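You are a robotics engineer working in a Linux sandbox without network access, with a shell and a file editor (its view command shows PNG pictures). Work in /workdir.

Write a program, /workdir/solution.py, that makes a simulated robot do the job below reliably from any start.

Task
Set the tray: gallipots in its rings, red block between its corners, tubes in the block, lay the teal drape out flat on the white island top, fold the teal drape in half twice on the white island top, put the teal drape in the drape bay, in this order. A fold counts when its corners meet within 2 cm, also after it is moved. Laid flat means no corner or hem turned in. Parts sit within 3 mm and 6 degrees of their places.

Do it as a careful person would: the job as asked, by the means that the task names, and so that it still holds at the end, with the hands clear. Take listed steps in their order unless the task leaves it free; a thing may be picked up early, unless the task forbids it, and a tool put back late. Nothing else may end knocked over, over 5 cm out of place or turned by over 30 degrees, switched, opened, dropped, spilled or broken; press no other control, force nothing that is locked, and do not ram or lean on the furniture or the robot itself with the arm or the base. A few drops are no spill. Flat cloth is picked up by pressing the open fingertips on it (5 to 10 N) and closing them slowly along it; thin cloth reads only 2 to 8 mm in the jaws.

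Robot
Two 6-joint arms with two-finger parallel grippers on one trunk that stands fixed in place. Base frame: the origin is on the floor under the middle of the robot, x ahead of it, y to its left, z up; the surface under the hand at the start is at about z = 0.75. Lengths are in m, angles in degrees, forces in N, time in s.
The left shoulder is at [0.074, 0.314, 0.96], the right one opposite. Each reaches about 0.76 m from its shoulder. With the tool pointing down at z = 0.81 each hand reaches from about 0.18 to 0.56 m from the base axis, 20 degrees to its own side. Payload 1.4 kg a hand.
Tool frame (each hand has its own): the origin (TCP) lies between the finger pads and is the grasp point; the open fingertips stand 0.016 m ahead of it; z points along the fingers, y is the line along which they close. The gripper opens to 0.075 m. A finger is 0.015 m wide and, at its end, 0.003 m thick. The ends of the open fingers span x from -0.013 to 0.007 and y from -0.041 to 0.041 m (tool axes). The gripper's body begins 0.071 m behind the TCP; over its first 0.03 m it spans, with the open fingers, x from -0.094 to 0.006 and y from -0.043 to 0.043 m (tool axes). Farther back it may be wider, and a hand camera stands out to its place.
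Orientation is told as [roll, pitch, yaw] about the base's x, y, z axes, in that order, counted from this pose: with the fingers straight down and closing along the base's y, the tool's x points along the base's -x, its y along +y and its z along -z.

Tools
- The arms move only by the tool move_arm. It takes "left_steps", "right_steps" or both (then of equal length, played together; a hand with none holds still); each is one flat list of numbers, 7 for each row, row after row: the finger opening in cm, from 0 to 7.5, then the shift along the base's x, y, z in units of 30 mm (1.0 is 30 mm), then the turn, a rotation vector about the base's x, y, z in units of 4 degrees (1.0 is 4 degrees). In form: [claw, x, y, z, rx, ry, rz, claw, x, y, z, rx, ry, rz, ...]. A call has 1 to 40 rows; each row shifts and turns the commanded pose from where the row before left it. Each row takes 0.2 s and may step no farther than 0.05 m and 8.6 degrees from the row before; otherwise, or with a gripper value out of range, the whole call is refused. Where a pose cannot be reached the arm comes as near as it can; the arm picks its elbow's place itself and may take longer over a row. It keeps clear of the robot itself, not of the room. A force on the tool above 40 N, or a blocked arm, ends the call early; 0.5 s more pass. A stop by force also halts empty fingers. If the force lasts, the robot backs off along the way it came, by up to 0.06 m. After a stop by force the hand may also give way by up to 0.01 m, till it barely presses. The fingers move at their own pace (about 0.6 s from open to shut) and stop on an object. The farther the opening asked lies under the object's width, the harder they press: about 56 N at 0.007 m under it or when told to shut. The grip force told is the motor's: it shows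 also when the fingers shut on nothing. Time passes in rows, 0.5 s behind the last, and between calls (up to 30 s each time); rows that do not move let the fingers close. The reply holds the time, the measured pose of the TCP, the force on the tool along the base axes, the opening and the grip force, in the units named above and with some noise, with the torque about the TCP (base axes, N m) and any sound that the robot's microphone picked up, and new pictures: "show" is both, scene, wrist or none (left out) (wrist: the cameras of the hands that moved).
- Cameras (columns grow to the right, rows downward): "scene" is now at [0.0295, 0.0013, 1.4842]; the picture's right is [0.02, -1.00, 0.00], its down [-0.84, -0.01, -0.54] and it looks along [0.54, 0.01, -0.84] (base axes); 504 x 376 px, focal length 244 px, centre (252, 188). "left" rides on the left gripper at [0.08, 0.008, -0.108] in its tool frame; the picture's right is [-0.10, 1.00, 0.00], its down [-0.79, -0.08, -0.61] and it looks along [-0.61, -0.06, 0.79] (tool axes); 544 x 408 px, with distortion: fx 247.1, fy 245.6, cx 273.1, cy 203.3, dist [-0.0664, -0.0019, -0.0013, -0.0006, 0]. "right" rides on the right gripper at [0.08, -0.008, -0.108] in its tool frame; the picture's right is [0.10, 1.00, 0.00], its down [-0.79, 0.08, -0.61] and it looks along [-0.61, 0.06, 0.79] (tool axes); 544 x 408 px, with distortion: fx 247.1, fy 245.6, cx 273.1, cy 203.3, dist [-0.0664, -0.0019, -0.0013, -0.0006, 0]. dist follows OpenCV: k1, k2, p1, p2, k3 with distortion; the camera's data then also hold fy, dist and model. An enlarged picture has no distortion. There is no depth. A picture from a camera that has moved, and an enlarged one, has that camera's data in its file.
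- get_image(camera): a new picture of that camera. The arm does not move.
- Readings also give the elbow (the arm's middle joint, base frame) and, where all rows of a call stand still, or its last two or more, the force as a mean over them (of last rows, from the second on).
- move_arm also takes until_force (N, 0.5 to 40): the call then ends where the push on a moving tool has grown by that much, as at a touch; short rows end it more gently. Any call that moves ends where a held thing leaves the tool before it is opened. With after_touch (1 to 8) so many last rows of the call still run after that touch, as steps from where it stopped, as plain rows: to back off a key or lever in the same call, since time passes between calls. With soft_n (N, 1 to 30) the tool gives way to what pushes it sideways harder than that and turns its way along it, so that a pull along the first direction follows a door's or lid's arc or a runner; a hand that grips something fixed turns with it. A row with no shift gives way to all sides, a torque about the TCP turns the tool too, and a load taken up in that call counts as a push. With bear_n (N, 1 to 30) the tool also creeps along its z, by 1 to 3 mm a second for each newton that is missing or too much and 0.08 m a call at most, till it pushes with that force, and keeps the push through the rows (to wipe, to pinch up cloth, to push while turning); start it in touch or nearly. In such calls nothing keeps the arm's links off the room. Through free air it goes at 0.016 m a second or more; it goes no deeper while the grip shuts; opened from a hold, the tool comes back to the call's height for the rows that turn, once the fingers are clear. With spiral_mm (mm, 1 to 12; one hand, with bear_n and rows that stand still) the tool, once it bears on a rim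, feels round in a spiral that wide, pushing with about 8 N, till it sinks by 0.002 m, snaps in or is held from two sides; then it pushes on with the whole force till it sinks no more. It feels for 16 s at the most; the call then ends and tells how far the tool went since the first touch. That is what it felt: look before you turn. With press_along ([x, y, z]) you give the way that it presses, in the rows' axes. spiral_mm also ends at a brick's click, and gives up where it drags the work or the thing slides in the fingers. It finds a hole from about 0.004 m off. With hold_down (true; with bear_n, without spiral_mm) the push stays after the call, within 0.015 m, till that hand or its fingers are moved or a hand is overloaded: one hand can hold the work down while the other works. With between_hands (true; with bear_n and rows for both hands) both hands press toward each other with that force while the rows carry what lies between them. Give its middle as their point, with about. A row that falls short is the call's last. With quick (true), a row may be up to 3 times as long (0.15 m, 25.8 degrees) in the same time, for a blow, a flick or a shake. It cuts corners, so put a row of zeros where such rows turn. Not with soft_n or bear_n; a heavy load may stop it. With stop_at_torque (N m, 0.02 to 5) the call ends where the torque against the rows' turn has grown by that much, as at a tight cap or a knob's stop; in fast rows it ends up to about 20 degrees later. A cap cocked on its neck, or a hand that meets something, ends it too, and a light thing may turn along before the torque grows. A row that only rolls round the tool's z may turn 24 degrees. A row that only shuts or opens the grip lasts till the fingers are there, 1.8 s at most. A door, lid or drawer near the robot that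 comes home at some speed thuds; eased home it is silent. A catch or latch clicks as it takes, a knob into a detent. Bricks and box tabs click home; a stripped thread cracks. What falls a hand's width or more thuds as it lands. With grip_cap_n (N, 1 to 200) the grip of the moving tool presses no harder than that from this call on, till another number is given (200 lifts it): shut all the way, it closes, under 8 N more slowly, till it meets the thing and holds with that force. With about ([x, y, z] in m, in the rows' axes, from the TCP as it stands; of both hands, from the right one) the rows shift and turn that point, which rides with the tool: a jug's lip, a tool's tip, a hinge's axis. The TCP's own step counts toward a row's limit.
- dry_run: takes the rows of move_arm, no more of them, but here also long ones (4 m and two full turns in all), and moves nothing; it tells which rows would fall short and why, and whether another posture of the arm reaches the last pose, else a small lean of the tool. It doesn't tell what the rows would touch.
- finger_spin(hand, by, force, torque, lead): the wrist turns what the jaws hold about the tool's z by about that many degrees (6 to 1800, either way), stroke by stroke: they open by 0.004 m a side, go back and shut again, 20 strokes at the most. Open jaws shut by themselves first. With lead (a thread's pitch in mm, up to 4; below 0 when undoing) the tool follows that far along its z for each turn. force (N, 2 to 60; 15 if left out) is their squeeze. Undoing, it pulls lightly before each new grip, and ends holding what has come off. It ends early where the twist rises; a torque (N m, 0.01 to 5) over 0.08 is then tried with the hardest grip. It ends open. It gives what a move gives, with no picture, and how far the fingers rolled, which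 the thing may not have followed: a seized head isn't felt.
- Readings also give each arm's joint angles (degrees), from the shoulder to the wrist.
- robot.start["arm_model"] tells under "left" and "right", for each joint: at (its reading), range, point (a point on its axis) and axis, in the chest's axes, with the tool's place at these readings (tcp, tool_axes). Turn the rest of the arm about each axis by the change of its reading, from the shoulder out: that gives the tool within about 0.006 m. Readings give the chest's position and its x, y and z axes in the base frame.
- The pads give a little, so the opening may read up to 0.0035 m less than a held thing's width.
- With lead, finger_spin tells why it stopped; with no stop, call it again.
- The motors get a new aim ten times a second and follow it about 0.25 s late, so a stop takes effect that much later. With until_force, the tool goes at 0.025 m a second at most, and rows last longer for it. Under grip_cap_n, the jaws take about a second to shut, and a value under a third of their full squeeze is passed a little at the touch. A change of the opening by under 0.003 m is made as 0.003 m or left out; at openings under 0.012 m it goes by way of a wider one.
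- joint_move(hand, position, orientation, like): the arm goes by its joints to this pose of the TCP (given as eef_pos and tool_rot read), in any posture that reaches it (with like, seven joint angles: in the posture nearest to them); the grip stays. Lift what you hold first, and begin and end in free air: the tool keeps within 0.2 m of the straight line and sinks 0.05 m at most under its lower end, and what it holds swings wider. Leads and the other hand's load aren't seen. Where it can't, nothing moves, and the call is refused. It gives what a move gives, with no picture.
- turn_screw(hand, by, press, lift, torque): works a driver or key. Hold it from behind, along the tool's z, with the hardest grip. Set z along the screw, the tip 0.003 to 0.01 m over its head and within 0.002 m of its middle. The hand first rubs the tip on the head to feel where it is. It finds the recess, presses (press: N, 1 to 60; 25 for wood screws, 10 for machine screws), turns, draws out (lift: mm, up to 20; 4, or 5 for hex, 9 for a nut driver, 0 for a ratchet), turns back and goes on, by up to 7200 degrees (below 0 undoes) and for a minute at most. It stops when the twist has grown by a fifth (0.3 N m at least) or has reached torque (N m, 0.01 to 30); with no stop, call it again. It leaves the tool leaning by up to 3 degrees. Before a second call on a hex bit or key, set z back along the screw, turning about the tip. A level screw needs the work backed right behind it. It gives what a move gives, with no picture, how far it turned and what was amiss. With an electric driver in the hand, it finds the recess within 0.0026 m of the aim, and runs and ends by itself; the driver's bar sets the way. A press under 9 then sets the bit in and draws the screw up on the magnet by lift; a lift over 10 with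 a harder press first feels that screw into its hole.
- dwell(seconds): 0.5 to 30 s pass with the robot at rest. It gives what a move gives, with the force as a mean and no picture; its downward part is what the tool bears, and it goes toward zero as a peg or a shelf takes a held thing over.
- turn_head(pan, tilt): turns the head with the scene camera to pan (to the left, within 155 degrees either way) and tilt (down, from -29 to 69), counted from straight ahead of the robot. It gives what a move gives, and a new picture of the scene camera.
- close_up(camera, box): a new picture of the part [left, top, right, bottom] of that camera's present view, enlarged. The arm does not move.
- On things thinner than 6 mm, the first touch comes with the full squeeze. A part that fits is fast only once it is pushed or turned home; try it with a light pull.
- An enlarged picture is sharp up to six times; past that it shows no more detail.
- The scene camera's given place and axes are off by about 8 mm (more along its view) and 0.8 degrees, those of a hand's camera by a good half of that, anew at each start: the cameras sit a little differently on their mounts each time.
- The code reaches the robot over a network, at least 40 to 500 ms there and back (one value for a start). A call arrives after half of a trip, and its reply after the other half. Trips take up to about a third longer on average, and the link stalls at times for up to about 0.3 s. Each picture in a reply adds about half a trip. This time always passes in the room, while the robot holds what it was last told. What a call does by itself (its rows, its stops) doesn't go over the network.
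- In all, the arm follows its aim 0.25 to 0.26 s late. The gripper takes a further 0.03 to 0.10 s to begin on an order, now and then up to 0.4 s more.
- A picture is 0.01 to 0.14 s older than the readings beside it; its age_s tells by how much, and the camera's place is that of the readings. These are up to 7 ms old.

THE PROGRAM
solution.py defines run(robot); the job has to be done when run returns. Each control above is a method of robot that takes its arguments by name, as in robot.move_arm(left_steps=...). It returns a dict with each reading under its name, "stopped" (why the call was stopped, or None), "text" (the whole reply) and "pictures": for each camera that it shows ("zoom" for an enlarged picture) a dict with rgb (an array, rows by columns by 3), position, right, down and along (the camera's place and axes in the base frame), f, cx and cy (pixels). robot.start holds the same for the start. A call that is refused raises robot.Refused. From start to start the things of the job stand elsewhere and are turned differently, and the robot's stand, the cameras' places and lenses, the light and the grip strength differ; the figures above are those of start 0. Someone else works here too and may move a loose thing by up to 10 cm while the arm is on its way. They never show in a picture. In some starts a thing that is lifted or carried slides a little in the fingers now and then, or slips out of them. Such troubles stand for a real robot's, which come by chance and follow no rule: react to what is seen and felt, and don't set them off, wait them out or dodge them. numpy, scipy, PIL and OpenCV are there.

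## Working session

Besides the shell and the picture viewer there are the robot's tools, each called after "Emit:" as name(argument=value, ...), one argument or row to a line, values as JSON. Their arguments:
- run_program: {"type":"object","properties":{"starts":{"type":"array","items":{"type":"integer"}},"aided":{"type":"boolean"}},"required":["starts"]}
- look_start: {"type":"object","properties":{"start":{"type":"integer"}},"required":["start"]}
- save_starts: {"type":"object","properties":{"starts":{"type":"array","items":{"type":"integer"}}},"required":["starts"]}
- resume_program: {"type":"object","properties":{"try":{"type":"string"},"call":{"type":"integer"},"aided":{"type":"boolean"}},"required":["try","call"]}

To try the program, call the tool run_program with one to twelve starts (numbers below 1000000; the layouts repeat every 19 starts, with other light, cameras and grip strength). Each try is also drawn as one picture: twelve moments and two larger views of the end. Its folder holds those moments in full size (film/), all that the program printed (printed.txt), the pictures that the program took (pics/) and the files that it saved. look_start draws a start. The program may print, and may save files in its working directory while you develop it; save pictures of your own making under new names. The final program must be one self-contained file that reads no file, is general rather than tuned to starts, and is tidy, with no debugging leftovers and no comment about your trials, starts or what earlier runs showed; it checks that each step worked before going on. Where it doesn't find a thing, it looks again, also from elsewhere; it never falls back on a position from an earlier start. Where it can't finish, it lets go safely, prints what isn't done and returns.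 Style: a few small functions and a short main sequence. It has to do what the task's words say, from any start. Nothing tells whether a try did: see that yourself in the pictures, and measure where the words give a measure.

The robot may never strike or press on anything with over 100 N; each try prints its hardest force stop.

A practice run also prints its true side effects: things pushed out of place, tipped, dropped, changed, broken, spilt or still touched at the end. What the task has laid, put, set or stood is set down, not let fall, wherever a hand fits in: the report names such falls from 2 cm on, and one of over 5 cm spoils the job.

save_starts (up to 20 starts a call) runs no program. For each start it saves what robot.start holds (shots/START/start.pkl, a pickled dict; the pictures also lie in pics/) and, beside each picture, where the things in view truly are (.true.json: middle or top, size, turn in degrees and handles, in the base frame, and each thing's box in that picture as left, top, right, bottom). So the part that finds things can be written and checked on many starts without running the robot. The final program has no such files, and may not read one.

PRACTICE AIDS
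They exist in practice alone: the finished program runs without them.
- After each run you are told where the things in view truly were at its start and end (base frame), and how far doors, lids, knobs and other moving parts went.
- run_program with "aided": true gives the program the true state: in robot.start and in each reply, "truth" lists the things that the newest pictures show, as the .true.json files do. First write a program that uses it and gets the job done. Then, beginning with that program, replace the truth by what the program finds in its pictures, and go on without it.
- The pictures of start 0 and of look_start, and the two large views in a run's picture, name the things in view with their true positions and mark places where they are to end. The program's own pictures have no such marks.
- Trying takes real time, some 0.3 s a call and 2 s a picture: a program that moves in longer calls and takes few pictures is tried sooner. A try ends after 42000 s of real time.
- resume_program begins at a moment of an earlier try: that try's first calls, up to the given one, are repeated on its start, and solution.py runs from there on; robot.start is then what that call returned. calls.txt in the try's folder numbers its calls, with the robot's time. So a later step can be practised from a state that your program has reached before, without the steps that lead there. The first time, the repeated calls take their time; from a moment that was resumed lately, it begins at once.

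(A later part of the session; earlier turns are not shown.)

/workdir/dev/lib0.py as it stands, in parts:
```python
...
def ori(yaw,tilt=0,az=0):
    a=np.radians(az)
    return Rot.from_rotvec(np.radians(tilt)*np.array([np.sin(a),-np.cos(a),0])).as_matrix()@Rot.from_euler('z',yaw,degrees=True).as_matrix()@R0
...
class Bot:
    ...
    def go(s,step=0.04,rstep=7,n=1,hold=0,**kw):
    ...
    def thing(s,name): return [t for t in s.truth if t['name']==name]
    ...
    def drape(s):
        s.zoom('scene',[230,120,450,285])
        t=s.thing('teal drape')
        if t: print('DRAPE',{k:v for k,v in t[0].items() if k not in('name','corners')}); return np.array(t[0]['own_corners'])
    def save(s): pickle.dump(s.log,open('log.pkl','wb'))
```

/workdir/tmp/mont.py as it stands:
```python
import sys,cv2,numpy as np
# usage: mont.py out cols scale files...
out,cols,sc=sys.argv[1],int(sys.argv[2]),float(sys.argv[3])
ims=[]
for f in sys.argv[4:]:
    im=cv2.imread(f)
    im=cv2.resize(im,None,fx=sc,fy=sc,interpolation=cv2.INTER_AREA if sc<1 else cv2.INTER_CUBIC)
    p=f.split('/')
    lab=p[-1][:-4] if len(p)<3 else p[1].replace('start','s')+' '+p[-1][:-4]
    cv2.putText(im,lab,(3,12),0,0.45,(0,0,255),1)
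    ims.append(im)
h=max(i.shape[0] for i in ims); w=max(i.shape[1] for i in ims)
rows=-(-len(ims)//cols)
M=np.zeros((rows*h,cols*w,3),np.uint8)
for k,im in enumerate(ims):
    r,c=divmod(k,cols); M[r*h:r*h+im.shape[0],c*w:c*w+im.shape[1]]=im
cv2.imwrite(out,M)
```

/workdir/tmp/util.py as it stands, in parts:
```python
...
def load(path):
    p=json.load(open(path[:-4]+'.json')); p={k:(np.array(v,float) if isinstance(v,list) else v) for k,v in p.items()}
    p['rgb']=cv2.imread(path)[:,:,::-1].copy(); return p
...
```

Emit:
run_program(
  starts=[0],
  aided=true,
)

```text
start 0: the program ran to its end; ended at 31 s after 18 calls; force stops 0; side effects: none; picture: runs/003_start0/film.png
truly, at the start (base frame, m): steel gallipot middle [0.287, 0.375, 0.765], turned -32.0 degrees; steel gallipot middle [0.36, 0.375, 0.765], turned -90.0 degrees; red tube block middle [0.425, 0.362, 0.764], turned -100.0 degrees; flushing tube middle [0.519, 0.37, 0.794], turned -107.0 degrees; flushing tube middle [0.561, 0.357, 0.794], turned -107.0 degrees; teal drape middle [0.434, -0.245, 0.756], its own corners [[0.354, -0.088, 0.751], [0.28, -0.433, 0.751], [0.496, -0.38, 0.751], [0.569, -0.05, 0.751]], 48% lying open; white island top top [0.475, -0.165, 0.75], turned -90.0 degrees; drape bay top [0.486, 0.18, 0.754], turned -90.0 degrees; transfer tray middle [0.428, 0.18, 0.76], turned -90.0 degrees; island labels drawer middle [0.36, 0.115, 0.617], slid to 0.0 (shut 0.0, open 0.361); white tube stand middle [0.54, 0.363, 0.763], turned -107.0 degrees
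truly, at the end (base frame, m): steel gallipot middle [0.287, 0.375, 0.765], turned -32.0 degrees; steel gallipot middle [0.36, 0.375, 0.765], turned -90.0 degrees; red tube block middle [0.425, 0.362, 0.764], turned -100.0 degrees; flushing tube middle [0.519, 0.37, 0.794], turned -107.0 degrees; flushing tube middle [0.561, 0.357, 0.794], turned -107.0 degrees; teal drape middle [0.436, -0.249, 0.756], its own corners [[0.354, -0.088, 0.751], [0.28, -0.433, 0.751], [0.501, -0.375, 0.751], [0.566, -0.053, 0.751]], 49% lying open; white island top top [0.475, -0.165, 0.75], turned -90.0 degrees; drape bay top [0.486, 0.18, 0.754], turned -90.0 degrees; island denuding drawer middle [0.36, -0.495, 0.617], slid to 0.0 (shut 0.0, open 0.361); white tube stand middle [0.54, 0.363, 0.763], turned -107.0 degrees; transfer tray middle [0.428, 0.18, 0.76], turned -90.0 degrees; yellow carry incubator lid middle [0.329, -0.905, 0.913], turned to -0.0 degrees (shut 0.0, open 95.0)
truly, parts that move: island labels drawer slides from 0 (shut) to 361 (open) mm: 0 at the start, 0 to 0 on the way, 0 at the end; island denuding drawer slides from 0 (shut) to 361 (open) mm: 0 at the start, 0 to 0 on the way, 0 at the end; island third cable flap turns from 0 (shut) to 95 (open) degrees: -0 at the start, -0 to -0 on the way, -0 at the end; island blocks drawer slides from 0 (shut) to 361 (open) mm: 0 at the start, 0 to 0 on the way, 0 at the end; yellow carry incubator lid turns from 0 (shut) to 95 (open) degrees: -0 at the start, -0 to -0 on the way, -0 at the end
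F [-4.0, 1.1, 9.9] w 0.0 2.2 {'bear_n': 7, 'show': 'both'} 
DRAPE {'centre': [0.438, -0.249, 0.756], 'top_z': 0.775, 'own_corners': [[0.354, -0.088, 0.751], [0.28, -0.433, 0.751], [0.506, -0.364, 0.751], [0.566, -0.053, 0.751]], 'lies_open': 0.49}
t=17.5 right cmd [ 0.4974 -0.353   0.8067] at [0.4824, -0.3516, 0.7712] [-0.2, -8.6, 25.8] F [1.5, 1.1, -1.9] w 0.0 0.6 {'show': 'both'} 
DRAPE {'centre': [0.436, -0.249, 0.756], 'top_z': 0.774, 'own_corners': [[0.354, -0.088, 0.751], [0.28, -0.433, 0.751], [0.491, -0.362, 0.753], [0.566, -0.053, 0.751]], 'lies_open': 0.48}
t=19.7 right cmd [ 0.5149 -0.389   0.8067] at [0.5001, -0.375, 0.7853] [0.2, -9.2, 25.7] F [-0.1, -0.7, 0.4] w 0.0 1.1 {'show': 'wrist'} stopped in row 4 (right hand): the held thing left the tool; the commanded pose is now the measured one
   >> ['stopped in row 4 (right hand): the held thing left the tool; the commanded pose is now the measured one']
DRAPE {'centre': [0.436, -0.249, 0.756], 'top_z': 0.774, 'own_corners': [[0.354, -0.088, 0.751], [0.28, -0.433, 0.751], [0.501, -0.375, 0.751], [0.566, -0.053, 0.751]], 'lies_open': 0.49}
t=21.5 right cmd [ 0.5324 -0.4249  0.8067] at [0.5143, -0.4101, 0.7872] [-2.3, -13.3, 25.5] F [-5.0, 1.2, 1.2] w 0.0 1.1 {'show': 'wrist'} 
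DRAPE {'centre': [0.436, -0.249, 0.756], 'top_z': 0.774, 'own_corners': [[0.354, -0.088, 0.751], [0.28, -0.433, 0.751], [0.501, -0.375, 0.751], [0.566, -0.053, 0.751]], 'lies_open': 0.49}
t=23.5 right cmd [ 0.5499 -0.4609  0.8067] at [0.5314, -0.4467, 0.7887] [-6.4, -17.3, 26.2] F [-4.6, 1.1, 1.1] w 0.0 0.9 {'show': 'wrist'} 
DRAPE {'centre': [0.436, -0.249, 0.756], 'top_z': 0.774, 'own_corners': [[0.354, -0.088, 0.751], [0.28, -0.433, 0.751], [0.501, -0.375, 0.751], [0.566, -0.053, 0.751]], 'lies_open': 0.49}
t=25.1 right cmd [ 0.5499 -0.4609  0.7817] at [0.5383, -0.4488, 0.7691] [-7.5, -18.2, 26.6] F [0.0, -0.2, 2.3] w 0.0 1.9 {} 
t=26.8 right cmd [ 0.5499 -0.4609  0.7817] at [0.5379, -0.4497, 0.7684] [-7.7, -18.2, 26.9] F [-0.4, -0.1, 2.9] w 0.0402 0.1 {'show': 'wrist'} 
t=28.4 right cmd [ 0.5499 -0.4609  0.8417] at [0.5323, -0.4479, 0.8089] [-6.4, -16.8, 26.4] F [0.7, 0.0, -3.0] w 0.0402 0.1 {} 
t=31.1 right cmd [ 0.18 -0.5   0.95] at [0.1671, -0.4873, 0.9289] [0.2, 0.0, -0.4] F [-1.4, 0.4, -0.2] w 0.0402 0.1 {} 
DRAPE {'centre': [0.436, -0.249, 0.756], 'top_z': 0.774, 'own_corners': [[0.354, -0.088, 0.751], [0.28, -0.433, 0.751], [0.501, -0.375, 0.751], [0.566, -0.053, 0.751]], 'lies_open': 0.49}
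real 50.4708993434906
```

```bash
cd /workdir; d=$(ls -d runs/* | tail -1); echo $d; cat $d/printed.txt; ls $d $d/pics
```

```text
runs/003_start0
25.933718277433783
t=2.8 right cmd [ 0.4829 -0.353   0.8   ] at [0.477, -0.3513, 0.8026] [-0.4, -9.4, 25.5] F [-2.2, 0.7, -0.5] w 0.0402 0.0 {'show': 'both'} 
t=4.2 right cmd [ 0.4829 -0.353   0.775 ] at [0.4839, -0.3523, 0.7817] [-0.9, -10.1, 25.7] F [-0.2, 0.7, 1.4] w 0.0402 0.0 {'show': 'wrist'} 
t=6.6 right cmd [ 0.4829 -0.353   0.775 ] at [0.4855, -0.3515, 0.7668] [-0.8, -10.0, 25.7] F [-2.8, -0.2, 5.0] w 0.0402 0.1 {'bear_n': 7, 'show': 'both'} 
t=15.4 right cmd [ 0.4829 -0.353   0.775 ] at [0.4974, -0.353, 0.7667] [-2.1, -11.6, 26.2] F [-4.0, 1.1, 9.9] w 0.0 2.2 {'bear_n': 7, 'show': 'both'} 
DRAPE {'centre': [0.438, -0.249, 0.756], 'top_z': 0.775, 'own_corners': [[0.354, -0.088, 0.751], [0.28, -0.433, 0.751], [0.506, -0.364, 0.751], [0.566, -0.053, 0.751]], 'lies_open': 0.49}
t=17.5 right cmd [ 0.4974 -0.353   0.8067] at [0.4824, -0.3516, 0.7712] [-0.2, -8.6, 25.8] F [1.5, 1.1, -1.9] w 0.0 0.6 {'show': 'both'} 
DRAPE {'centre': [0.436, -0.249, 0.756], 'top_z': 0.774, 'own_corners': [[0.354, -0.088, 0.751], [0.28, -0.433, 0.751], [0.491, -0.362, 0.753], [0.566, -0.053, 0.751]], 'lies_open': 0.48}
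t=19.7 right cmd [ 0.5149 -0.389   0.8067] at [0.5001, -0.375, 0.7853] [0.2, -9.2, 25.7] F [-0.1, -0.7, 0.4] w 0.0 1.1 {'show': 'wrist'} stopped in row 4 (right hand): the held thing left the tool; the commanded pose is now the measured one
   >> ['stopped in row 4 (right hand): the held thing left the tool; the commanded pose is now the measured one']
DRAPE {'centre': [0.436, -0.249, 0.756], 'top_z': 0.774, 'own_corners': [[0.354, -0.088, 0.751], [0.28, -0.433, 0.751], [0.501, -0.375, 0.751], [0.566, -0.053, 0.751]], 'lies_open': 0.49}
t=21.5 right cmd [ 0.5324 -0.4249  0.8067] at [0.5143, -0.4101, 0.7872] [-2.3, -13.3, 25.5] F [-5.0, 1.2, 1.2] w 0.0 1.1 {'show': 'wrist'} 
DRAPE {'centre': [0.436, -0.249, 0.756], 'top_z': 0.774, 'own_corners': [[0.354, -0.088, 0.751], [0.28, -0.433, 0.751], [0.501, -0.375, 0.751], [0.566, -0.053, 0.751]], 'lies_open': 0.49}
t=23.5 right cmd [ 0.5499 -0.4609  0.8067] at [0.5314, -0.4467, 0.7887] [-6.4, -17.3, 26.2] F [-4.6, 1.1, 1.1] w 0.0 0.9 {'show': 'wrist'} 
DRAPE {'centre': [0.436, -0.249, 0.756], 'top_z': 0.774, 'own_corners': [[0.354, -0.088, 0.751], [0.28, -0.433, 0.751], [0.501, -0.375, 0.751], [0.566, -0.053, 0.751]], 'lies_open': 0.49}
t=25.1 right cmd [ 0.5499 -0.4609  0.7817] at [0.5383, -0.4488, 0.7691] [-7.5, -18.2, 26.6] F [0.0, -0.2, 2.3] w 0.0 1.9 {} 
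t=26.8 right cmd [ 0.5499 -0.4609  0.7817] at [0.5379, -0.4497, 0.7684] [-7.7, -18.2, 26.9] F [-0.4, -0.1, 2.9] w 0.0402 0.1 {'show': 'wrist'} 
t=28.4 right cmd [ 0.5499 -0.4609  0.8417] at [0.5323, -0.4479, 0.8089] [-6.4, -16.8, 26.4] F [0.7, 0.0, -3.0] w 0.0402 0.1 {} 
t=31.1 right cmd [ 0.18 -0.5   0.95] at [0.1671, -0.4873, 0.9289] [0.2, 0.0, -0.4] F [-1.4, 0.4, -0.2] w 0.0402 0.1 {} 
DRAPE {'centre': [0.436, -0.249, 0.756], 'top_z': 0.774, 'own_corners': [[0.354, -0.088, 0.751], [0.28, -0.433, 0.751], [0.501, -0.375, 0.751], [0.566, -0.053, 0.751]], 'lies_open': 0.49}
real 50.4708993434906
runs/003_start0:
calls.txt
film
film.png
log.pkl
pics
printed.txt
solution.py

runs/003_start0/pics:
000_left.json
000_left.png
000_right.json
000_right.png
000_scene.json
000_scene.png
001_right.json
001_right.png
001_scene.json
001_scene.png
002_right.json
002_right.png
003_right.json
003_right.png
003_scene.json
003_scene.png
004_right.json
004_right.png
004_scene.json
004_scene.png
005_zoom.json
005_zoom.png
006_right.json
006_right.png
006_scene.json
006_scene.png
007_zoom.json
007_zoom.png
008_right.json
008_right.png
009_zoom.json
009_zoom.png
010_right.json
010_right.png
011_zoom.json
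011_zoom.png
012_right.json
012_right.png
014_zoom.json
014_zoom.png
016_right.json
016_right.png
020_zoom.json
020_zoom.png
```

```bash
cd /workdir/runs/003_start0/pics; python3 /workdir/tmp/mont.py /workdir/tmp/a.png 3 1 001_right.png 002_right.png 003_right.png 004_right.png 005_zoom.png 006_right.png 007_zoom.png 008_right.png 020_zoom.png
```

```text
(no output)
```

View /workdir/tmp/a.png

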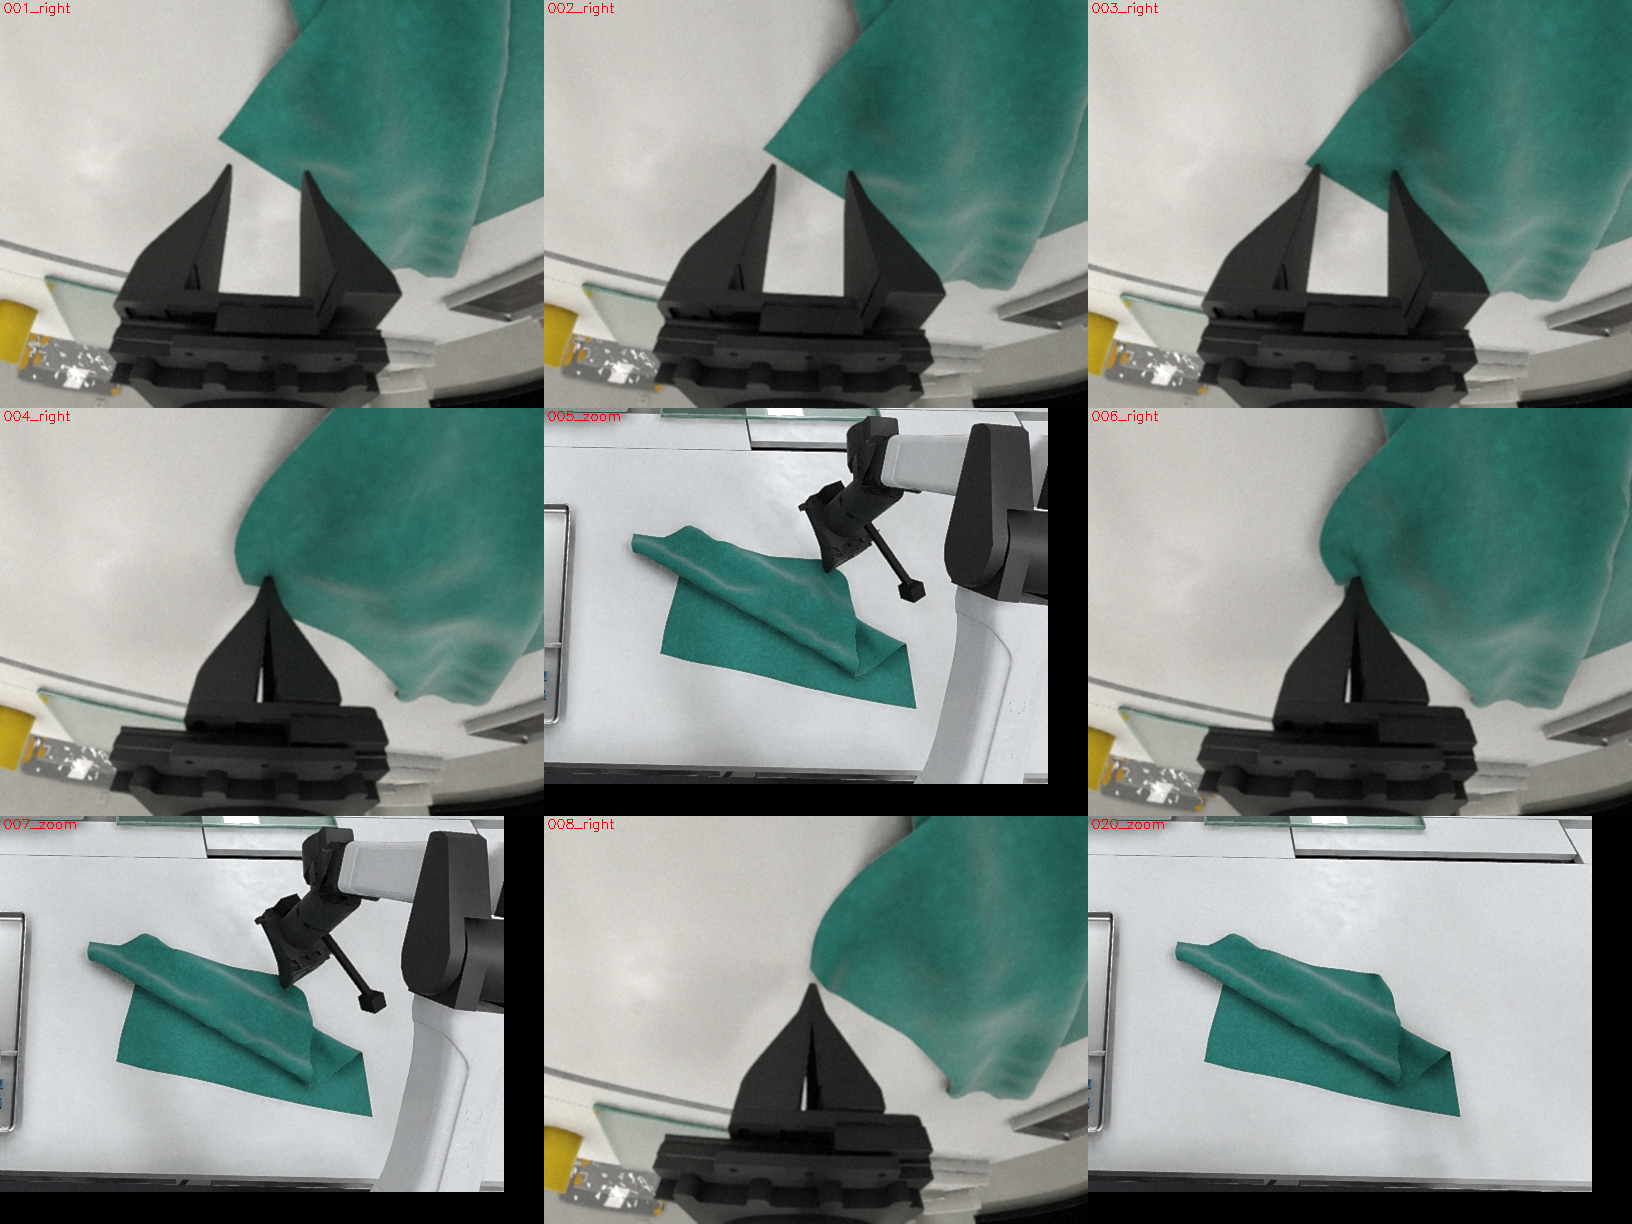

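```bash
cd /workdir; python3 - <<'E' >> dev/lib0.py
import json
L=[]
for i in range(19):
    for th in json.load(open(f'shots/{i}/pics/000_scene.true.json'))['things']:
        if th['name']=='teal drape': L.append(th['centre'][:2])
print('LAY=np.array(',L,')')
print('def layout(b): return int(np.argmin(np.linalg.norm(LAY-b.thing("teal drape")[0]["centre"][:2],axis=1)))')
E
cat > dev/e2.py <<'E'
def run(robot):
    b=Bot(robot)
    t0=time.time()
    k=layout(b)
    op,ins,rows,mode={0:(6.0,0.045,6,'diag'),1:(7.5,0.05,1,'diag'),8:(5.0,0.045,4,'cross'),17:(7.5,0.055,6,'cross')}[k]
    print(k,op,ins,rows,mode)
    C=np.array(b.thing('teal drape')[0]['own_corners'])
    A,B,Cc,D=C
    e=(B-A); e/=np.linalg.norm(e); f=np.array([-e[1],e[0],0])
    u=-(e+f)/2**.5
    g=Cc+u*ins
    yaw=np.degrees(np.arctan2(u[1],u[0]))-90   # closing along the diagonal
    if mode=='cross': yaw-=90
    print(yaw)
    R=ori(yaw)
    b.go(right=([g[0],g[1],0.81],R,op))
    b.go(right=([g[0],g[1],0.775],R,op),hold=2,show='wrist')
    b.go(right=(None,None,op),n=8,bear_n=7,show='wrist')
    b.go(right=(None,None,0.0),n=rows,hold=2,bear_n=7,show='wrist')
    b.drape()
    p=b.cmd['right'][0]
    b.go(right=(p+[0,0,0.08],None,0),step=0.01,show='wrist')
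    b.drape()
    p=b.cmd['right'][0]
    b.go(right=(p-u*0.10,ori(yaw,15,0),0),step=0.01,show='wrist')
    b.drape()
    b.save(); print('real',time.time()-t0)
E
cat dev/lib0.py dev/e2.py > solution.py
```

```text
(no output)
```

Emit:
run_program(
  starts=[0,1,8,17],
  aided=true,
)

```text
start 0: the program ran to its end; ended at 29 s after 9 calls; force stops 0; side effects: et drape is still touched; picture: runs/004_start0/film.png
truly, at the start (base frame, m): steel gallipot middle [0.287, 0.375, 0.765], turned -32.0 degrees; steel gallipot middle [0.36, 0.375, 0.765], turned -90.0 degrees; red tube block middle [0.425, 0.362, 0.764], turned -100.0 degrees; flushing tube middle [0.519, 0.37, 0.794], turned -107.0 degrees; flushing tube middle [0.561, 0.357, 0.794], turned -107.0 degrees; teal drape middle [0.434, -0.245, 0.756], its own corners [[0.354, -0.088, 0.751], [0.28, -0.433, 0.751], [0.496, -0.38, 0.751], [0.569, -0.05, 0.751]], 48% lying open; white island top top [0.475, -0.165, 0.75], turned -90.0 degrees; drape bay top [0.486, 0.18, 0.754], turned -90.0 degrees; transfer tray middle [0.428, 0.18, 0.76], turned -90.0 degrees; island labels drawer middle [0.36, 0.115, 0.617], slid to 0.0 (shut 0.0, open 0.361); white tube stand middle [0.54, 0.363, 0.763], turned -107.0 degrees
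truly, at the end (base frame, m): steel gallipot middle [0.287, 0.375, 0.765], turned -32.0 degrees; steel gallipot middle [0.36, 0.375, 0.765], turned -90.0 degrees; red tube block middle [0.425, 0.362, 0.764], turned -100.0 degrees; flushing tube middle [0.519, 0.37, 0.794], turned -107.0 degrees; flushing tube middle [0.561, 0.357, 0.794], turned -107.0 degrees; teal drape middle [0.456, -0.303, 0.762], its own corners [[0.365, -0.111, 0.751], [0.291, -0.457, 0.751], [0.537, -0.432, 0.787], [0.555, -0.128, 0.751]], 53% lying open; white island top top [0.475, -0.165, 0.75], turned -90.0 degrees; drape bay top [0.486, 0.18, 0.754], turned -90.0 degrees; island denuding drawer middle [0.36, -0.495, 0.617], slid to 0.0 (shut 0.0, open 0.361); island third cable flap middle [0.832, -0.538, 0.742], turned to -0.0 degrees (shut 0.0, open 95.0); white tube stand middle [0.54, 0.363, 0.763], turned -107.0 degrees; island blocks drawer middle [0.352, -0.495, 0.428], slid to 0.0 (shut 0.0, open 0.361); transfer tray middle [0.428, 0.18, 0.76], turned -90.0 degrees
truly, parts that move: island labels drawer slides from 0 (shut) to 361 (open) mm: 0 at the start, 0 to 0 on the way, 0 at the end; island denuding drawer slides from 0 (shut) to 361 (open) mm: 0 at the start, 0 to 0 on the way, 0 at the end; island third cable flap turns from 0 (shut) to 95 (open) degrees: -0 at the start, -0 to -0 on the way, -0 at the end; island blocks drawer slides from 0 (shut) to 361 (open) mm: 0 at the start, 0 to 0 on the way, 0 at the end
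0 6.0 0.045 6 diag
32.89390171578981
t=2.6 right cmd [ 0.4716 -0.3422  0.81  ] at [0.4685, -0.3413, 0.8142] [-0.6, 0.0, 32.8] F [-8.7, 0.8, -0.1] w 0.0601 0.0 {} 
t=3.9 right cmd [ 0.4716 -0.3422  0.775 ] at [0.4727, -0.3414, 0.7835] [-0.9, -0.4, 32.8] F [-0.7, 0.5, 0.3] w 0.0601 0.0 {'show': 'wrist'} 
t=6.2 right cmd [ 0.4716 -0.3422  0.775 ] at [0.4726, -0.341, 0.7677] [-0.8, -0.2, 32.8] F [0.3, 0.4, 5.1] w 0.0601 0.0 {'bear_n': 7, 'show': 'wrist'} 
t=23.4 right cmd [ 0.4716 -0.3422  0.775 ] at [0.472, -0.3398, 0.7669] [-0.4, -0.4, 32.8] F [-1.3, 0.7, 9.1] w 0.0023 24.5 {'bear_n': 7, 'show': 'wrist'} 
DRAPE {'centre': [0.44, -0.268, 0.756], 'top_z': 0.782, 'own_corners': [[0.358, -0.107, 0.751], [0.293, -0.455, 0.751], [0.485, -0.359, 0.751], [0.566, -0.074, 0.751]], 'lies_open': 0.45}
t=26.0 right cmd [ 0.4716 -0.3422  0.855 ] at [0.4662, -0.34, 0.8114] [0.6, 1.0, 32.8] F [1.7, 0.6, -2.7] w 0.0023 24.9 {'show': 'wrist'} 
DRAPE {'centre': [0.439, -0.268, 0.759], 'top_z': 0.812, 'own_corners': [[0.358, -0.107, 0.751], [0.293, -0.455, 0.751], [0.478, -0.349, 0.775], [0.566, -0.074, 0.751]], 'lies_open': 0.45}
t=29.0 right cmd [ 0.5259 -0.4262  0.855 ] at [0.5172, -0.4224, 0.8183] [-7.4, -11.5, 33.4] F [4.2, -0.4, -0.9] w 0.0023 24.1 {'show': 'wrist'} 
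DRAPE {'centre': [0.456, -0.303, 0.762], 'top_z': 0.817, 'own_corners': [[0.365, -0.111, 0.751], [0.291, -0.457, 0.751], [0.537, -0.432, 0.787], [0.555, -0.128, 0.751]], 'lies_open': 0.53}
real 131.22376585006714

start 1: the program ran to its end; ended at 17 s after 9 calls; force stops 0; side effects: none; picture: runs/004_start1/film.png
truly, at the start (base frame, m): steel gallipot middle [0.282, 0.377, 0.765], turned 84.0 degrees; steel gallipot middle [0.344, 0.351, 0.765], turned -84.0 degrees; red tube block middle [0.429, 0.376, 0.764], turned -93.0 degrees; flushing tube middle [0.496, 0.386, 0.794], turned -88.0 degrees; flushing tube middle [0.54, 0.387, 0.794], turned -88.0 degrees; teal drape middle [0.413, -0.225, 0.756], its own corners [[0.325, -0.072, 0.751], [0.269, -0.42, 0.751], [0.482, -0.356, 0.751], [0.538, -0.023, 0.752]], 47% lying open; white island top top [0.475, -0.165, 0.75], turned -90.0 degrees; drape bay top [0.486, 0.18, 0.754], turned -90.0 degrees; transfer tray middle [0.428, 0.18, 0.76], turned -90.0 degrees; white tube stand middle [0.518, 0.387, 0.763], turned -88.0 degrees; island labels drawer middle [0.36, 0.115, 0.617], slid to 0.0 (shut 0.0, open 0.361)
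truly, at the end (base frame, m): steel gallipot middle [0.282, 0.377, 0.765], turned 84.0 degrees; steel gallipot middle [0.344, 0.351, 0.765], turned -84.0 degrees; red tube block middle [0.429, 0.376, 0.764], turned -93.0 degrees; flushing tube middle [0.496, 0.386, 0.794], turned -88.0 degrees; flushing tube middle [0.54, 0.387, 0.794], turned -88.0 degrees; teal drape middle [0.433, -0.255, 0.756], its own corners [[0.342, -0.101, 0.751], [0.295, -0.45, 0.751], [0.507, -0.384, 0.751], [0.551, -0.054, 0.751]], 48% lying open; white island top top [0.475, -0.165, 0.75], turned -90.0 degrees; drape bay top [0.486, 0.18, 0.754], turned -90.0 degrees; island denuding drawer middle [0.36, -0.495, 0.617], slid to 0.0 (shut 0.0, open 0.361); island third cable flap middle [0.832, -0.538, 0.742], turned to -0.0 degrees (shut 0.0, open 95.0); white tube stand middle [0.518, 0.387, 0.763], turned -88.0 degrees; island blocks drawer middle [0.352, -0.495, 0.428], slid to 0.0 (shut 0.0, open 0.361); transfer tray middle [0.428, 0.18, 0.76], turned -90.0 degrees
truly, parts that move: island labels drawer slides from 0 (shut) to 361 (open) mm: 0 at the start, 0 to 0 on the way, 0 at the end; island denuding drawer slides from 0 (shut) to 361 (open) mm: 0 at the start, 0 to 0 on the way, 0 at the end; island blocks drawer slides from 0 (shut) to 361 (open) mm: 0 at the start, 0 to 0 on the way, 0 at the end; island third cable flap turns from 0 (shut) to 95 (open) degrees: -0 at the start, -0 to -0 on the way, -0 at the end
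1 7.5 0.05 1 diag
35.85835977647511
t=2.7 right cmd [ 0.4527 -0.3155  0.81  ] at [0.4493, -0.3133, 0.8123] [0.0, 0.3, 35.5] F [-6.4, -0.1, 0.4] w 0.0749 0.0 {} 
t=4.2 right cmd [ 0.4527 -0.3155  0.775 ] at [0.4561, -0.3137, 0.7825] [-0.7, -0.7, 35.6] F [0.8, -0.8, 1.2] w 0.0749 0.0 {'show': 'wrist'} 
t=6.8 right cmd [ 0.4527 -0.3155  0.775 ] at [0.4554, -0.3138, 0.7674] [-0.5, -0.5, 35.7] F [-0.1, 1.0, 5.1] w 0.0749 0.0 {'bear_n': 7, 'show': 'wrist'} 
t=9.3 right cmd [ 0.4527 -0.3155  0.775 ] at [0.4548, -0.3138, 0.7663] [-0.4, -0.5, 35.9] F [-2.2, 0.4, 7.7] w 0.0 40.9 {'bear_n': 7, 'show': 'wrist'} 
DRAPE {'centre': [0.433, -0.255, 0.756], 'top_z': 0.774, 'own_corners': [[0.342, -0.102, 0.751], [0.296, -0.449, 0.751], [0.509, -0.383, 0.751], [0.551, -0.054, 0.751]], 'lies_open': 0.47}
t=12.5 right cmd [ 0.4527 -0.3155  0.855 ] at [0.4464, -0.314, 0.8159] [0.6, 1.0, 35.9] F [0.1, -0.2, -2.0] w 0.0 40.7 {'show': 'wrist'} 
DRAPE {'centre': [0.433, -0.255, 0.756], 'top_z': 0.773, 'own_corners': [[0.342, -0.101, 0.751], [0.295, -0.45, 0.751], [0.507, -0.384, 0.751], [0.551, -0.054, 0.751]], 'lies_open': 0.48}
t=16.2 right cmd [ 0.5113 -0.3965  0.855 ] at [0.509, -0.3955, 0.8237] [-8.8, -11.2, 36.6] F [5.3, -0.1, -1.0] w 0.0 40.6 {'show': 'wrist'} 
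DRAPE {'centre': [0.433, -0.255, 0.756], 'top_z': 0.773, 'own_corners': [[0.342, -0.101, 0.751], [0.295, -0.45, 0.751], [0.507, -0.384, 0.751], [0.551, -0.054, 0.751]], 'lies_open': 0.48}
real 45.27012324333191

start 8: the program ran to its end; ended at 18 s after 9 calls; force stops 0; side effects: et drape is still touched; picture: runs/004_start8/film.png
truly, at the start (base frame, m): steel gallipot middle [0.248, 0.361, 0.765], turned -91.0 degrees; steel gallipot middle [0.371, 0.371, 0.765], turned -70.0 degrees; red tube block middle [0.494, 0.393, 0.764], turned -120.0 degrees; flushing tube middle [0.58, 0.377, 0.794], turned -67.0 degrees; flushing tube middle [0.621, 0.395, 0.794], turned -67.0 degrees; teal drape middle [0.418, -0.247, 0.756], its own corners [[0.322, -0.099, 0.751], [0.283, -0.45, 0.751], [0.492, -0.375, 0.751], [0.533, -0.041, 0.751]], 48% lying open; white island top top [0.475, -0.165, 0.75], turned -90.0 degrees; drape bay top [0.486, 0.18, 0.754], turned -90.0 degrees; transfer tray middle [0.428, 0.18, 0.76], turned -90.0 degrees; island labels drawer middle [0.36, 0.115, 0.617], slid to 0.0 (shut 0.0, open 0.361); white tube stand middle [0.6, 0.386, 0.763], turned -67.0 degrees
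truly, at the end (base frame, m): steel gallipot middle [0.248, 0.361, 0.765], turned -91.0 degrees; steel gallipot middle [0.371, 0.371, 0.765], turned -70.0 degrees; red tube block middle [0.494, 0.393, 0.764], turned -120.0 degrees; flushing tube middle [0.58, 0.377, 0.794], turned -67.0 degrees; flushing tube middle [0.621, 0.395, 0.794], turned -67.0 degrees; teal drape middle [0.444, -0.289, 0.763], its own corners [[0.34, -0.104, 0.751], [0.286, -0.452, 0.751], [0.541, -0.459, 0.824], [0.561, -0.121, 0.751]], 56% lying open; white island top top [0.475, -0.165, 0.75], turned -90.0 degrees; drape bay top [0.486, 0.18, 0.754], turned -90.0 degrees; island denuding drawer middle [0.36, -0.495, 0.617], slid to 0.0 (shut 0.0, open 0.361); island third cable flap middle [0.832, -0.538, 0.742], turned to -0.0 degrees (shut 0.0, open 95.0); yellow carry incubator power switch middle [0.472, -0.843, 0.807], turned to -11.0 degrees (shut -11.0, open 11.0); transfer tray middle [0.428, 0.18, 0.76], turned -90.0 degrees; island blocks drawer middle [0.352, -0.495, 0.428], slid to 0.0 (shut 0.0, open 0.361); white tube stand middle [0.6, 0.386, 0.763], turned -67.0 degrees
truly, parts that move: island labels drawer slides from 0 (shut) to 361 (open) mm: 0 at the start, 0 to 0 on the way, 0 at the end; island denuding drawer slides from 0 (shut) to 361 (open) mm: 0 at the start, 0 to 0 on the way, 0 at the end; island third cable flap turns from 0 (shut) to 95 (open) degrees: -0 at the start, -0 to -0 on the way, -0 at the end; island blocks drawer slides from 0 (shut) to 361 (open) mm: 0 at the start, 0 to 0 on the way, 0 at the end; yellow carry incubator power switch turns from -11 (shut) to 11 (open) degrees: -11 at the start, -11 to -11 on the way, -11 at the end
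8 5.0 0.045 4 cross
-51.34019174590992
t=3.3 right cmd [ 0.4639 -0.3399  0.81  ] at [0.4634, -0.3391, 0.8105] [0.1, -0.4, -50.8] F [-2.7, 0.9, 0.9] w 0.049 0.0 {} 
t=4.7 right cmd [ 0.4639 -0.3399  0.775 ] at [0.4642, -0.3391, 0.7799] [0.3, -0.6, -50.8] F [0.7, 0.0, 0.8] w 0.049 0.0 {'show': 'wrist'} 
t=7.0 right cmd [ 0.4639 -0.3399  0.775 ] at [0.4636, -0.3391, 0.7671] [0.2, -0.5, -50.8] F [-0.7, 0.0, 6.1] w 0.049 0.1 {'bear_n': 7, 'show': 'wrist'} 
t=11.1 right cmd [ 0.4639 -0.3399  0.775 ] at [0.466, -0.3382, 0.7663] [1.2, -0.3, -51.0] F [-1.0, -0.1, 9.3] w 0.0022 56.4 {'bear_n': 7, 'show': 'wrist'} 
DRAPE {'centre': [0.42, -0.248, 0.756], 'top_z': 0.779, 'own_corners': [[0.322, -0.099, 0.751], [0.291, -0.45, 0.751], [0.495, -0.379, 0.756], [0.537, -0.047, 0.751]], 'lies_open': 0.46}
t=13.8 right cmd [ 0.4639 -0.3399  0.855 ] at [0.458, -0.3364, 0.8149] [-0.1, 1.2, -51.1] F [-1.0, 0.0, -3.2] w 0.0022 56.3 {'show': 'wrist'} 
DRAPE {'centre': [0.418, -0.249, 0.759], 'top_z': 0.812, 'own_corners': [[0.322, -0.099, 0.751], [0.291, -0.451, 0.751], [0.48, -0.38, 0.804], [0.541, -0.052, 0.751]], 'lies_open': 0.45}
t=17.2 right cmd [ 0.5264 -0.4179  0.855 ] at [0.5196, -0.4148, 0.827] [10.8, -8.9, -52.3] F [-5.7, 1.5, 0.7] w 0.0022 56.3 {'show': 'wrist'} 
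DRAPE {'centre': [0.444, -0.289, 0.763], 'top_z': 0.83, 'own_corners': [[0.34, -0.104, 0.751], [0.286, -0.452, 0.751], [0.541, -0.459, 0.824], [0.561, -0.121, 0.751]], 'lies_open': 0.56}
real 53.76196503639221

start 17: the program ran to its end; ended at 19 s after 9 calls; force stops 0; side effects: et drape is still touched; picture: runs/004_start17/film.png
truly, at the start (base frame, m): steel gallipot middle [0.27, 0.384, 0.765], turned -102.0 degrees; steel gallipot middle [0.338, 0.396, 0.765], turned 77.0 degrees; red tube block middle [0.433, 0.363, 0.764], turned -89.0 degrees; flushing tube middle [0.504, 0.361, 0.794], turned -74.0 degrees; flushing tube middle [0.546, 0.373, 0.794], turned -74.0 degrees; teal drape middle [0.376, -0.252, 0.756], its own corners [[0.3, -0.092, 0.751], [0.216, -0.435, 0.751], [0.434, -0.387, 0.751], [0.516, -0.061, 0.751]], 48% lying open; white island top top [0.475, -0.165, 0.75], turned -90.0 degrees; drape bay top [0.486, 0.18, 0.754], turned -90.0 degrees; transfer tray middle [0.428, 0.18, 0.76], turned -90.0 degrees; white tube stand middle [0.525, 0.367, 0.763], turned -74.0 degrees; island labels drawer middle [0.36, 0.115, 0.617], slid to 0.0 (shut 0.0, open 0.361)
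truly, at the end (base frame, m): steel gallipot middle [0.27, 0.384, 0.765], turned -102.0 degrees; steel gallipot middle [0.338, 0.396, 0.765], turned 77.0 degrees; red tube block middle [0.433, 0.363, 0.764], turned -89.0 degrees; flushing tube middle [0.504, 0.361, 0.794], turned -74.0 degrees; flushing tube middle [0.546, 0.373, 0.794], turned -74.0 degrees; teal drape middle [0.398, -0.297, 0.765], its own corners [[0.315, -0.099, 0.751], [0.246, -0.445, 0.751], [0.485, -0.473, 0.831], [0.516, -0.142, 0.751]], 51% lying open; white island top top [0.475, -0.165, 0.75], turned -90.0 degrees; drape bay top [0.486, 0.18, 0.754], turned -90.0 degrees; island denuding drawer middle [0.36, -0.495, 0.617], slid to 0.0 (shut 0.0, open 0.361); white tube stand middle [0.525, 0.367, 0.763], turned -74.0 degrees; island third cable flap middle [0.832, -0.538, 0.742], turned to -0.0 degrees (shut 0.0, open 95.0); yellow carry incubator power switch middle [0.472, -0.843, 0.807], turned to -11.0 degrees (shut -11.0, open 11.0); island blocks drawer middle [0.352, -0.495, 0.428], slid to 0.0 (shut 0.0, open 0.361); transfer tray middle [0.428, 0.18, 0.76], turned -90.0 degrees
truly, parts that move: island labels drawer slides from 0 (shut) to 361 (open) mm: 0 at the start, 0 to 0 on the way, 0 at the end; island denuding drawer slides from 0 (shut) to 361 (open) mm: 0 at the start, 0 to 0 on the way, 0 at the end; island blocks drawer slides from 0 (shut) to 361 (open) mm: 0 at the start, 0 to 0 on the way, 0 at the end; island third cable flap turns from 0 (shut) to 95 (open) degrees: -0 at the start, -0 to -0 on the way, -0 at the end; yellow carry incubator power switch turns from -11 (shut) to 11 (open) degrees: -11 at the start, -11 to -11 on the way, -11 at the end
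17 7.5 0.055 6 cross
-58.760785111791236
t=2.4 right cmd [ 0.4055 -0.34    0.81  ] at [0.4014, -0.3393, 0.8122] [-0.3, -0.2, -58.2] F [-6.0, 1.8, 1.2] w 0.0749 0.0 {} 
t=3.5 right cmd [ 0.4055 -0.34    0.775 ] at [0.4086, -0.3407, 0.7796] [0.4, -0.8, -58.2] F [1.0, 0.6, 1.1] w 0.0749 0.0 {'show': 'wrist'} 
t=5.8 right cmd [ 0.4055 -0.34    0.775 ] at [0.4088, -0.3409, 0.768] [0.3, -0.8, -58.2] F [-0.8, 0.6, 7.4] w 0.0749 0.1 {'bear_n': 7, 'show': 'wrist'} 
t=13.6 right cmd [ 0.4055 -0.34    0.775 ] at [0.4074, -0.3414, 0.766] [0.3, -0.3, -58.5] F [-2.8, 0.3, 9.2] w 0.0026 5.6 {'bear_n': 7, 'show': 'wrist'} 
DRAPE {'centre': [0.383, -0.253, 0.756], 'top_z': 0.783, 'own_corners': [[0.3, -0.093, 0.751], [0.253, -0.445, 0.751], [0.439, -0.39, 0.76], [0.522, -0.072, 0.751]], 'lies_open': 0.45}
t=15.9 right cmd [ 0.4055 -0.34    0.855 ] at [0.4021, -0.3401, 0.8216] [-0.8, 0.7, -58.5] F [-1.0, 0.3, -3.0] w 0.0026 5.7 {'show': 'wrist'} 
DRAPE {'centre': [0.381, -0.254, 0.762], 'top_z': 0.828, 'own_corners': [[0.3, -0.093, 0.751], [0.251, -0.445, 0.751], [0.434, -0.388, 0.811], [0.525, -0.08, 0.751]], 'lies_open': 0.44}
t=18.8 right cmd [ 0.4573 -0.4255  0.855 ] at [0.4523, -0.4246, 0.831] [12.1, -7.4, -59.7] F [-3.5, 2.8, 0.0] w 0.0026 5.2 {'show': 'wrist'} 
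DRAPE {'centre': [0.398, -0.297, 0.765], 'top_z': 0.838, 'own_corners': [[0.315, -0.099, 0.751], [0.246, -0.445, 0.751], [0.485, -0.473, 0.831], [0.516, -0.142, 0.751]], 'lies_open': 0.51}
real 55.133975982666016
```

```bash
cd /workdir; for d in $(ls -d runs/* | tail -4); do echo $d; cat $d/printed.txt; done; python3 tmp/mont.py tmp/a.png 5 0.6 $(for d in $(ls -d runs/* | tail -4); do ls $d/pics/00[3-9]_right.png $d/pics/009_zoom.png; done)
```

```text
runs/004_start0
0 6.0 0.045 6 diag
32.89390171578981
t=2.6 right cmd [ 0.4716 -0.3422  0.81  ] at [0.4685, -0.3413, 0.8142] [-0.6, 0.0, 32.8] F [-8.7, 0.8, -0.1] w 0.0601 0.0 {} 
t=3.9 right cmd [ 0.4716 -0.3422  0.775 ] at [0.4727, -0.3414, 0.7835] [-0.9, -0.4, 32.8] F [-0.7, 0.5, 0.3] w 0.0601 0.0 {'show': 'wrist'} 
t=6.2 right cmd [ 0.4716 -0.3422  0.775 ] at [0.4726, -0.341, 0.7677] [-0.8, -0.2, 32.8] F [0.3, 0.4, 5.1] w 0.0601 0.0 {'bear_n': 7, 'show': 'wrist'} 
t=23.4 right cmd [ 0.4716 -0.3422  0.775 ] at [0.472, -0.3398, 0.7669] [-0.4, -0.4, 32.8] F [-1.3, 0.7, 9.1] w 0.0023 24.5 {'bear_n': 7, 'show': 'wrist'} 
DRAPE {'centre': [0.44, -0.268, 0.756], 'top_z': 0.782, 'own_corners': [[0.358, -0.107, 0.751], [0.293, -0.455, 0.751], [0.485, -0.359, 0.751], [0.566, -0.074, 0.751]], 'lies_open': 0.45}
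t=26.0 right cmd [ 0.4716 -0.3422  0.855 ] at [0.4662, -0.34, 0.8114] [0.6, 1.0, 32.8] F [1.7, 0.6, -2.7] w 0.0023 24.9 {'show': 'wrist'} 
DRAPE {'centre': [0.439, -0.268, 0.759], 'top_z': 0.812, 'own_corners': [[0.358, -0.107, 0.751], [0.293, -0.455, 0.751], [0.478, -0.349, 0.775], [0.566, -0.074, 0.751]], 'lies_open': 0.45}
t=29.0 right cmd [ 0.5259 -0.4262  0.855 ] at [0.5172, -0.4224, 0.8183] [-7.4, -11.5, 33.4] F [4.2, -0.4, -0.9] w 0.0023 24.1 {'show': 'wrist'} 
DRAPE {'centre': [0.456, -0.303, 0.762], 'top_z': 0.817, 'own_corners': [[0.365, -0.111, 0.751], [0.291, -0.457, 0.751], [0.537, -0.432, 0.787], [0.555, -0.128, 0.751]], 'lies_open': 0.53}
real 131.22376585006714
runs/004_start1
1 7.5 0.05 1 diag
35.85835977647511
t=2.7 right cmd [ 0.4527 -0.3155  0.81  ] at [0.4493, -0.3133, 0.8123] [0.0, 0.3, 35.5] F [-6.4, -0.1, 0.4] w 0.0749 0.0 {} 
t=4.2 right cmd [ 0.4527 -0.3155  0.775 ] at [0.4561, -0.3137, 0.7825] [-0.7, -0.7, 35.6] F [0.8, -0.8, 1.2] w 0.0749 0.0 {'show': 'wrist'} 
t=6.8 right cmd [ 0.4527 -0.3155  0.775 ] at [0.4554, -0.3138, 0.7674] [-0.5, -0.5, 35.7] F [-0.1, 1.0, 5.1] w 0.0749 0.0 {'bear_n': 7, 'show': 'wrist'} 
t=9.3 right cmd [ 0.4527 -0.3155  0.775 ] at [0.4548, -0.3138, 0.7663] [-0.4, -0.5, 35.9] F [-2.2, 0.4, 7.7] w 0.0 40.9 {'bear_n': 7, 'show': 'wrist'} 
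DRAPE {'centre': [0.433, -0.255, 0.756], 'top_z': 0.774, 'own_corners': [[0.342, -0.102, 0.751], [0.296, -0.449, 0.751], [0.509, -0.383, 0.751], [0.551, -0.054, 0.751]], 'lies_open': 0.47}
t=12.5 right cmd [ 0.4527 -0.3155  0.855 ] at [0.4464, -0.314, 0.8159] [0.6, 1.0, 35.9] F [0.1, -0.2, -2.0] w 0.0 40.7 {'show': 'wrist'} 
DRAPE {'centre': [0.433, -0.255, 0.756], 'top_z': 0.773, 'own_corners': [[0.342, -0.101, 0.751], [0.295, -0.45, 0.751], [0.507, -0.384, 0.751], [0.551, -0.054, 0.751]], 'lies_open': 0.48}
t=16.2 right cmd [ 0.5113 -0.3965  0.855 ] at [0.509, -0.3955, 0.8237] [-8.8, -11.2, 36.6] F [5.3, -0.1, -1.0] w 0.0 40.6 {'show': 'wrist'} 
DRAPE {'centre': [0.433, -0.255, 0.756], 'top_z': 0.773, 'own_corners': [[0.342, -0.101, 0.751], [0.295, -0.45, 0.751], [0.507, -0.384, 0.751], [0.551, -0.054, 0.751]], 'lies_open': 0.48}
real 45.27012324333191
runs/004_start17
17 7.5 0.055 6 cross
-58.760785111791236
t=2.4 right cmd [ 0.4055 -0.34    0.81  ] at [0.4014, -0.3393, 0.8122] [-0.3, -0.2, -58.2] F [-6.0, 1.8, 1.2] w 0.0749 0.0 {} 
t=3.5 right cmd [ 0.4055 -0.34    0.775 ] at [0.4086, -0.3407, 0.7796] [0.4, -0.8, -58.2] F [1.0, 0.6, 1.1] w 0.0749 0.0 {'show': 'wrist'} 
t=5.8 right cmd [ 0.4055 -0.34    0.775 ] at [0.4088, -0.3409, 0.768] [0.3, -0.8, -58.2] F [-0.8, 0.6, 7.4] w 0.0749 0.1 {'bear_n': 7, 'show': 'wrist'} 
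t=13.6 right cmd [ 0.4055 -0.34    0.775 ] at [0.4074, -0.3414, 0.766] [0.3, -0.3, -58.5] F [-2.8, 0.3, 9.2] w 0.0026 5.6 {'bear_n': 7, 'show': 'wrist'} 
DRAPE {'centre': [0.383, -0.253, 0.756], 'top_z': 0.783, 'own_corners': [[0.3, -0.093, 0.751], [0.253, -0.445, 0.751], [0.439, -0.39, 0.76], [0.522, -0.072, 0.751]], 'lies_open': 0.45}
t=15.9 right cmd [ 0.4055 -0.34    0.855 ] at [0.4021, -0.3401, 0.8216] [-0.8, 0.7, -58.5] F [-1.0, 0.3, -3.0] w 0.0026 5.7 {'show': 'wrist'} 
DRAPE {'centre': [0.381, -0.254, 0.762], 'top_z': 0.828, 'own_corners': [[0.3, -0.093, 0.751], [0.251, -0.445, 0.751], [0.434, -0.388, 0.811], [0.525, -0.08, 0.751]], 'lies_open': 0.44}
t=18.8 right cmd [ 0.4573 -0.4255  0.855 ] at [0.4523, -0.4246, 0.831] [12.1, -7.4, -59.7] F [-3.5, 2.8, 0.0] w 0.0026 5.2 {'show': 'wrist'} 
DRAPE {'centre': [0.398, -0.297, 0.765], 'top_z': 0.838, 'own_corners': [[0.315, -0.099, 0.751], [0.246, -0.445, 0.751], [0.485, -0.473, 0.831], [0.516, -0.142, 0.751]], 'lies_open': 0.51}
real 55.133975982666016
runs/004_start8
8 5.0 0.045 4 cross
-51.34019174590992
t=3.3 right cmd [ 0.4639 -0.3399  0.81  ] at [0.4634, -0.3391, 0.8105] [0.1, -0.4, -50.8] F [-2.7, 0.9, 0.9] w 0.049 0.0 {} 
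t=4.7 right cmd [ 0.4639 -0.3399  0.775 ] at [0.4642, -0.3391, 0.7799] [0.3, -0.6, -50.8] F [0.7, 0.0, 0.8] w 0.049 0.0 {'show': 'wrist'} 
t=7.0 right cmd [ 0.4639 -0.3399  0.775 ] at [0.4636, -0.3391, 0.7671] [0.2, -0.5, -50.8] F [-0.7, 0.0, 6.1] w 0.049 0.1 {'bear_n': 7, 'show': 'wrist'} 
t=11.1 right cmd [ 0.4639 -0.3399  0.775 ] at [0.466, -0.3382, 0.7663] [1.2, -0.3, -51.0] F [-1.0, -0.1, 9.3] w 0.0022 56.4 {'bear_n': 7, 'show': 'wrist'} 
DRAPE {'centre': [0.42, -0.248, 0.756], 'top_z': 0.779, 'own_corners': [[0.322, -0.099, 0.751], [0.291, -0.45, 0.751], [0.495, -0.379, 0.756], [0.537, -0.047, 0.751]], 'lies_open': 0.46}
t=13.8 right cmd [ 0.4639 -0.3399  0.855 ] at [0.458, -0.3364, 0.8149] [-0.1, 1.2, -51.1] F [-1.0, 0.0, -3.2] w 0.0022 56.3 {'show': 'wrist'} 
DRAPE {'centre': [0.418, -0.249, 0.759], 'top_z': 0.812, 'own_corners': [[0.322, -0.099, 0.751], [0.291, -0.451, 0.751], [0.48, -0.38, 0.804], [0.541, -0.052, 0.751]], 'lies_open': 0.45}
t=17.2 right cmd [ 0.5264 -0.4179  0.855 ] at [0.5196, -0.4148, 0.827] [10.8, -8.9, -52.3] F [-5.7, 1.5, 0.7] w 0.0022 56.3 {'show': 'wrist'} 
DRAPE {'centre': [0.444, -0.289, 0.763], 'top_z': 0.83, 'own_corners': [[0.34, -0.104, 0.751], [0.286, -0.452, 0.751], [0.541, -0.459, 0.824], [0.561, -0.121, 0.751]], 'lies_open': 0.56}
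real 53.76196503639221
```

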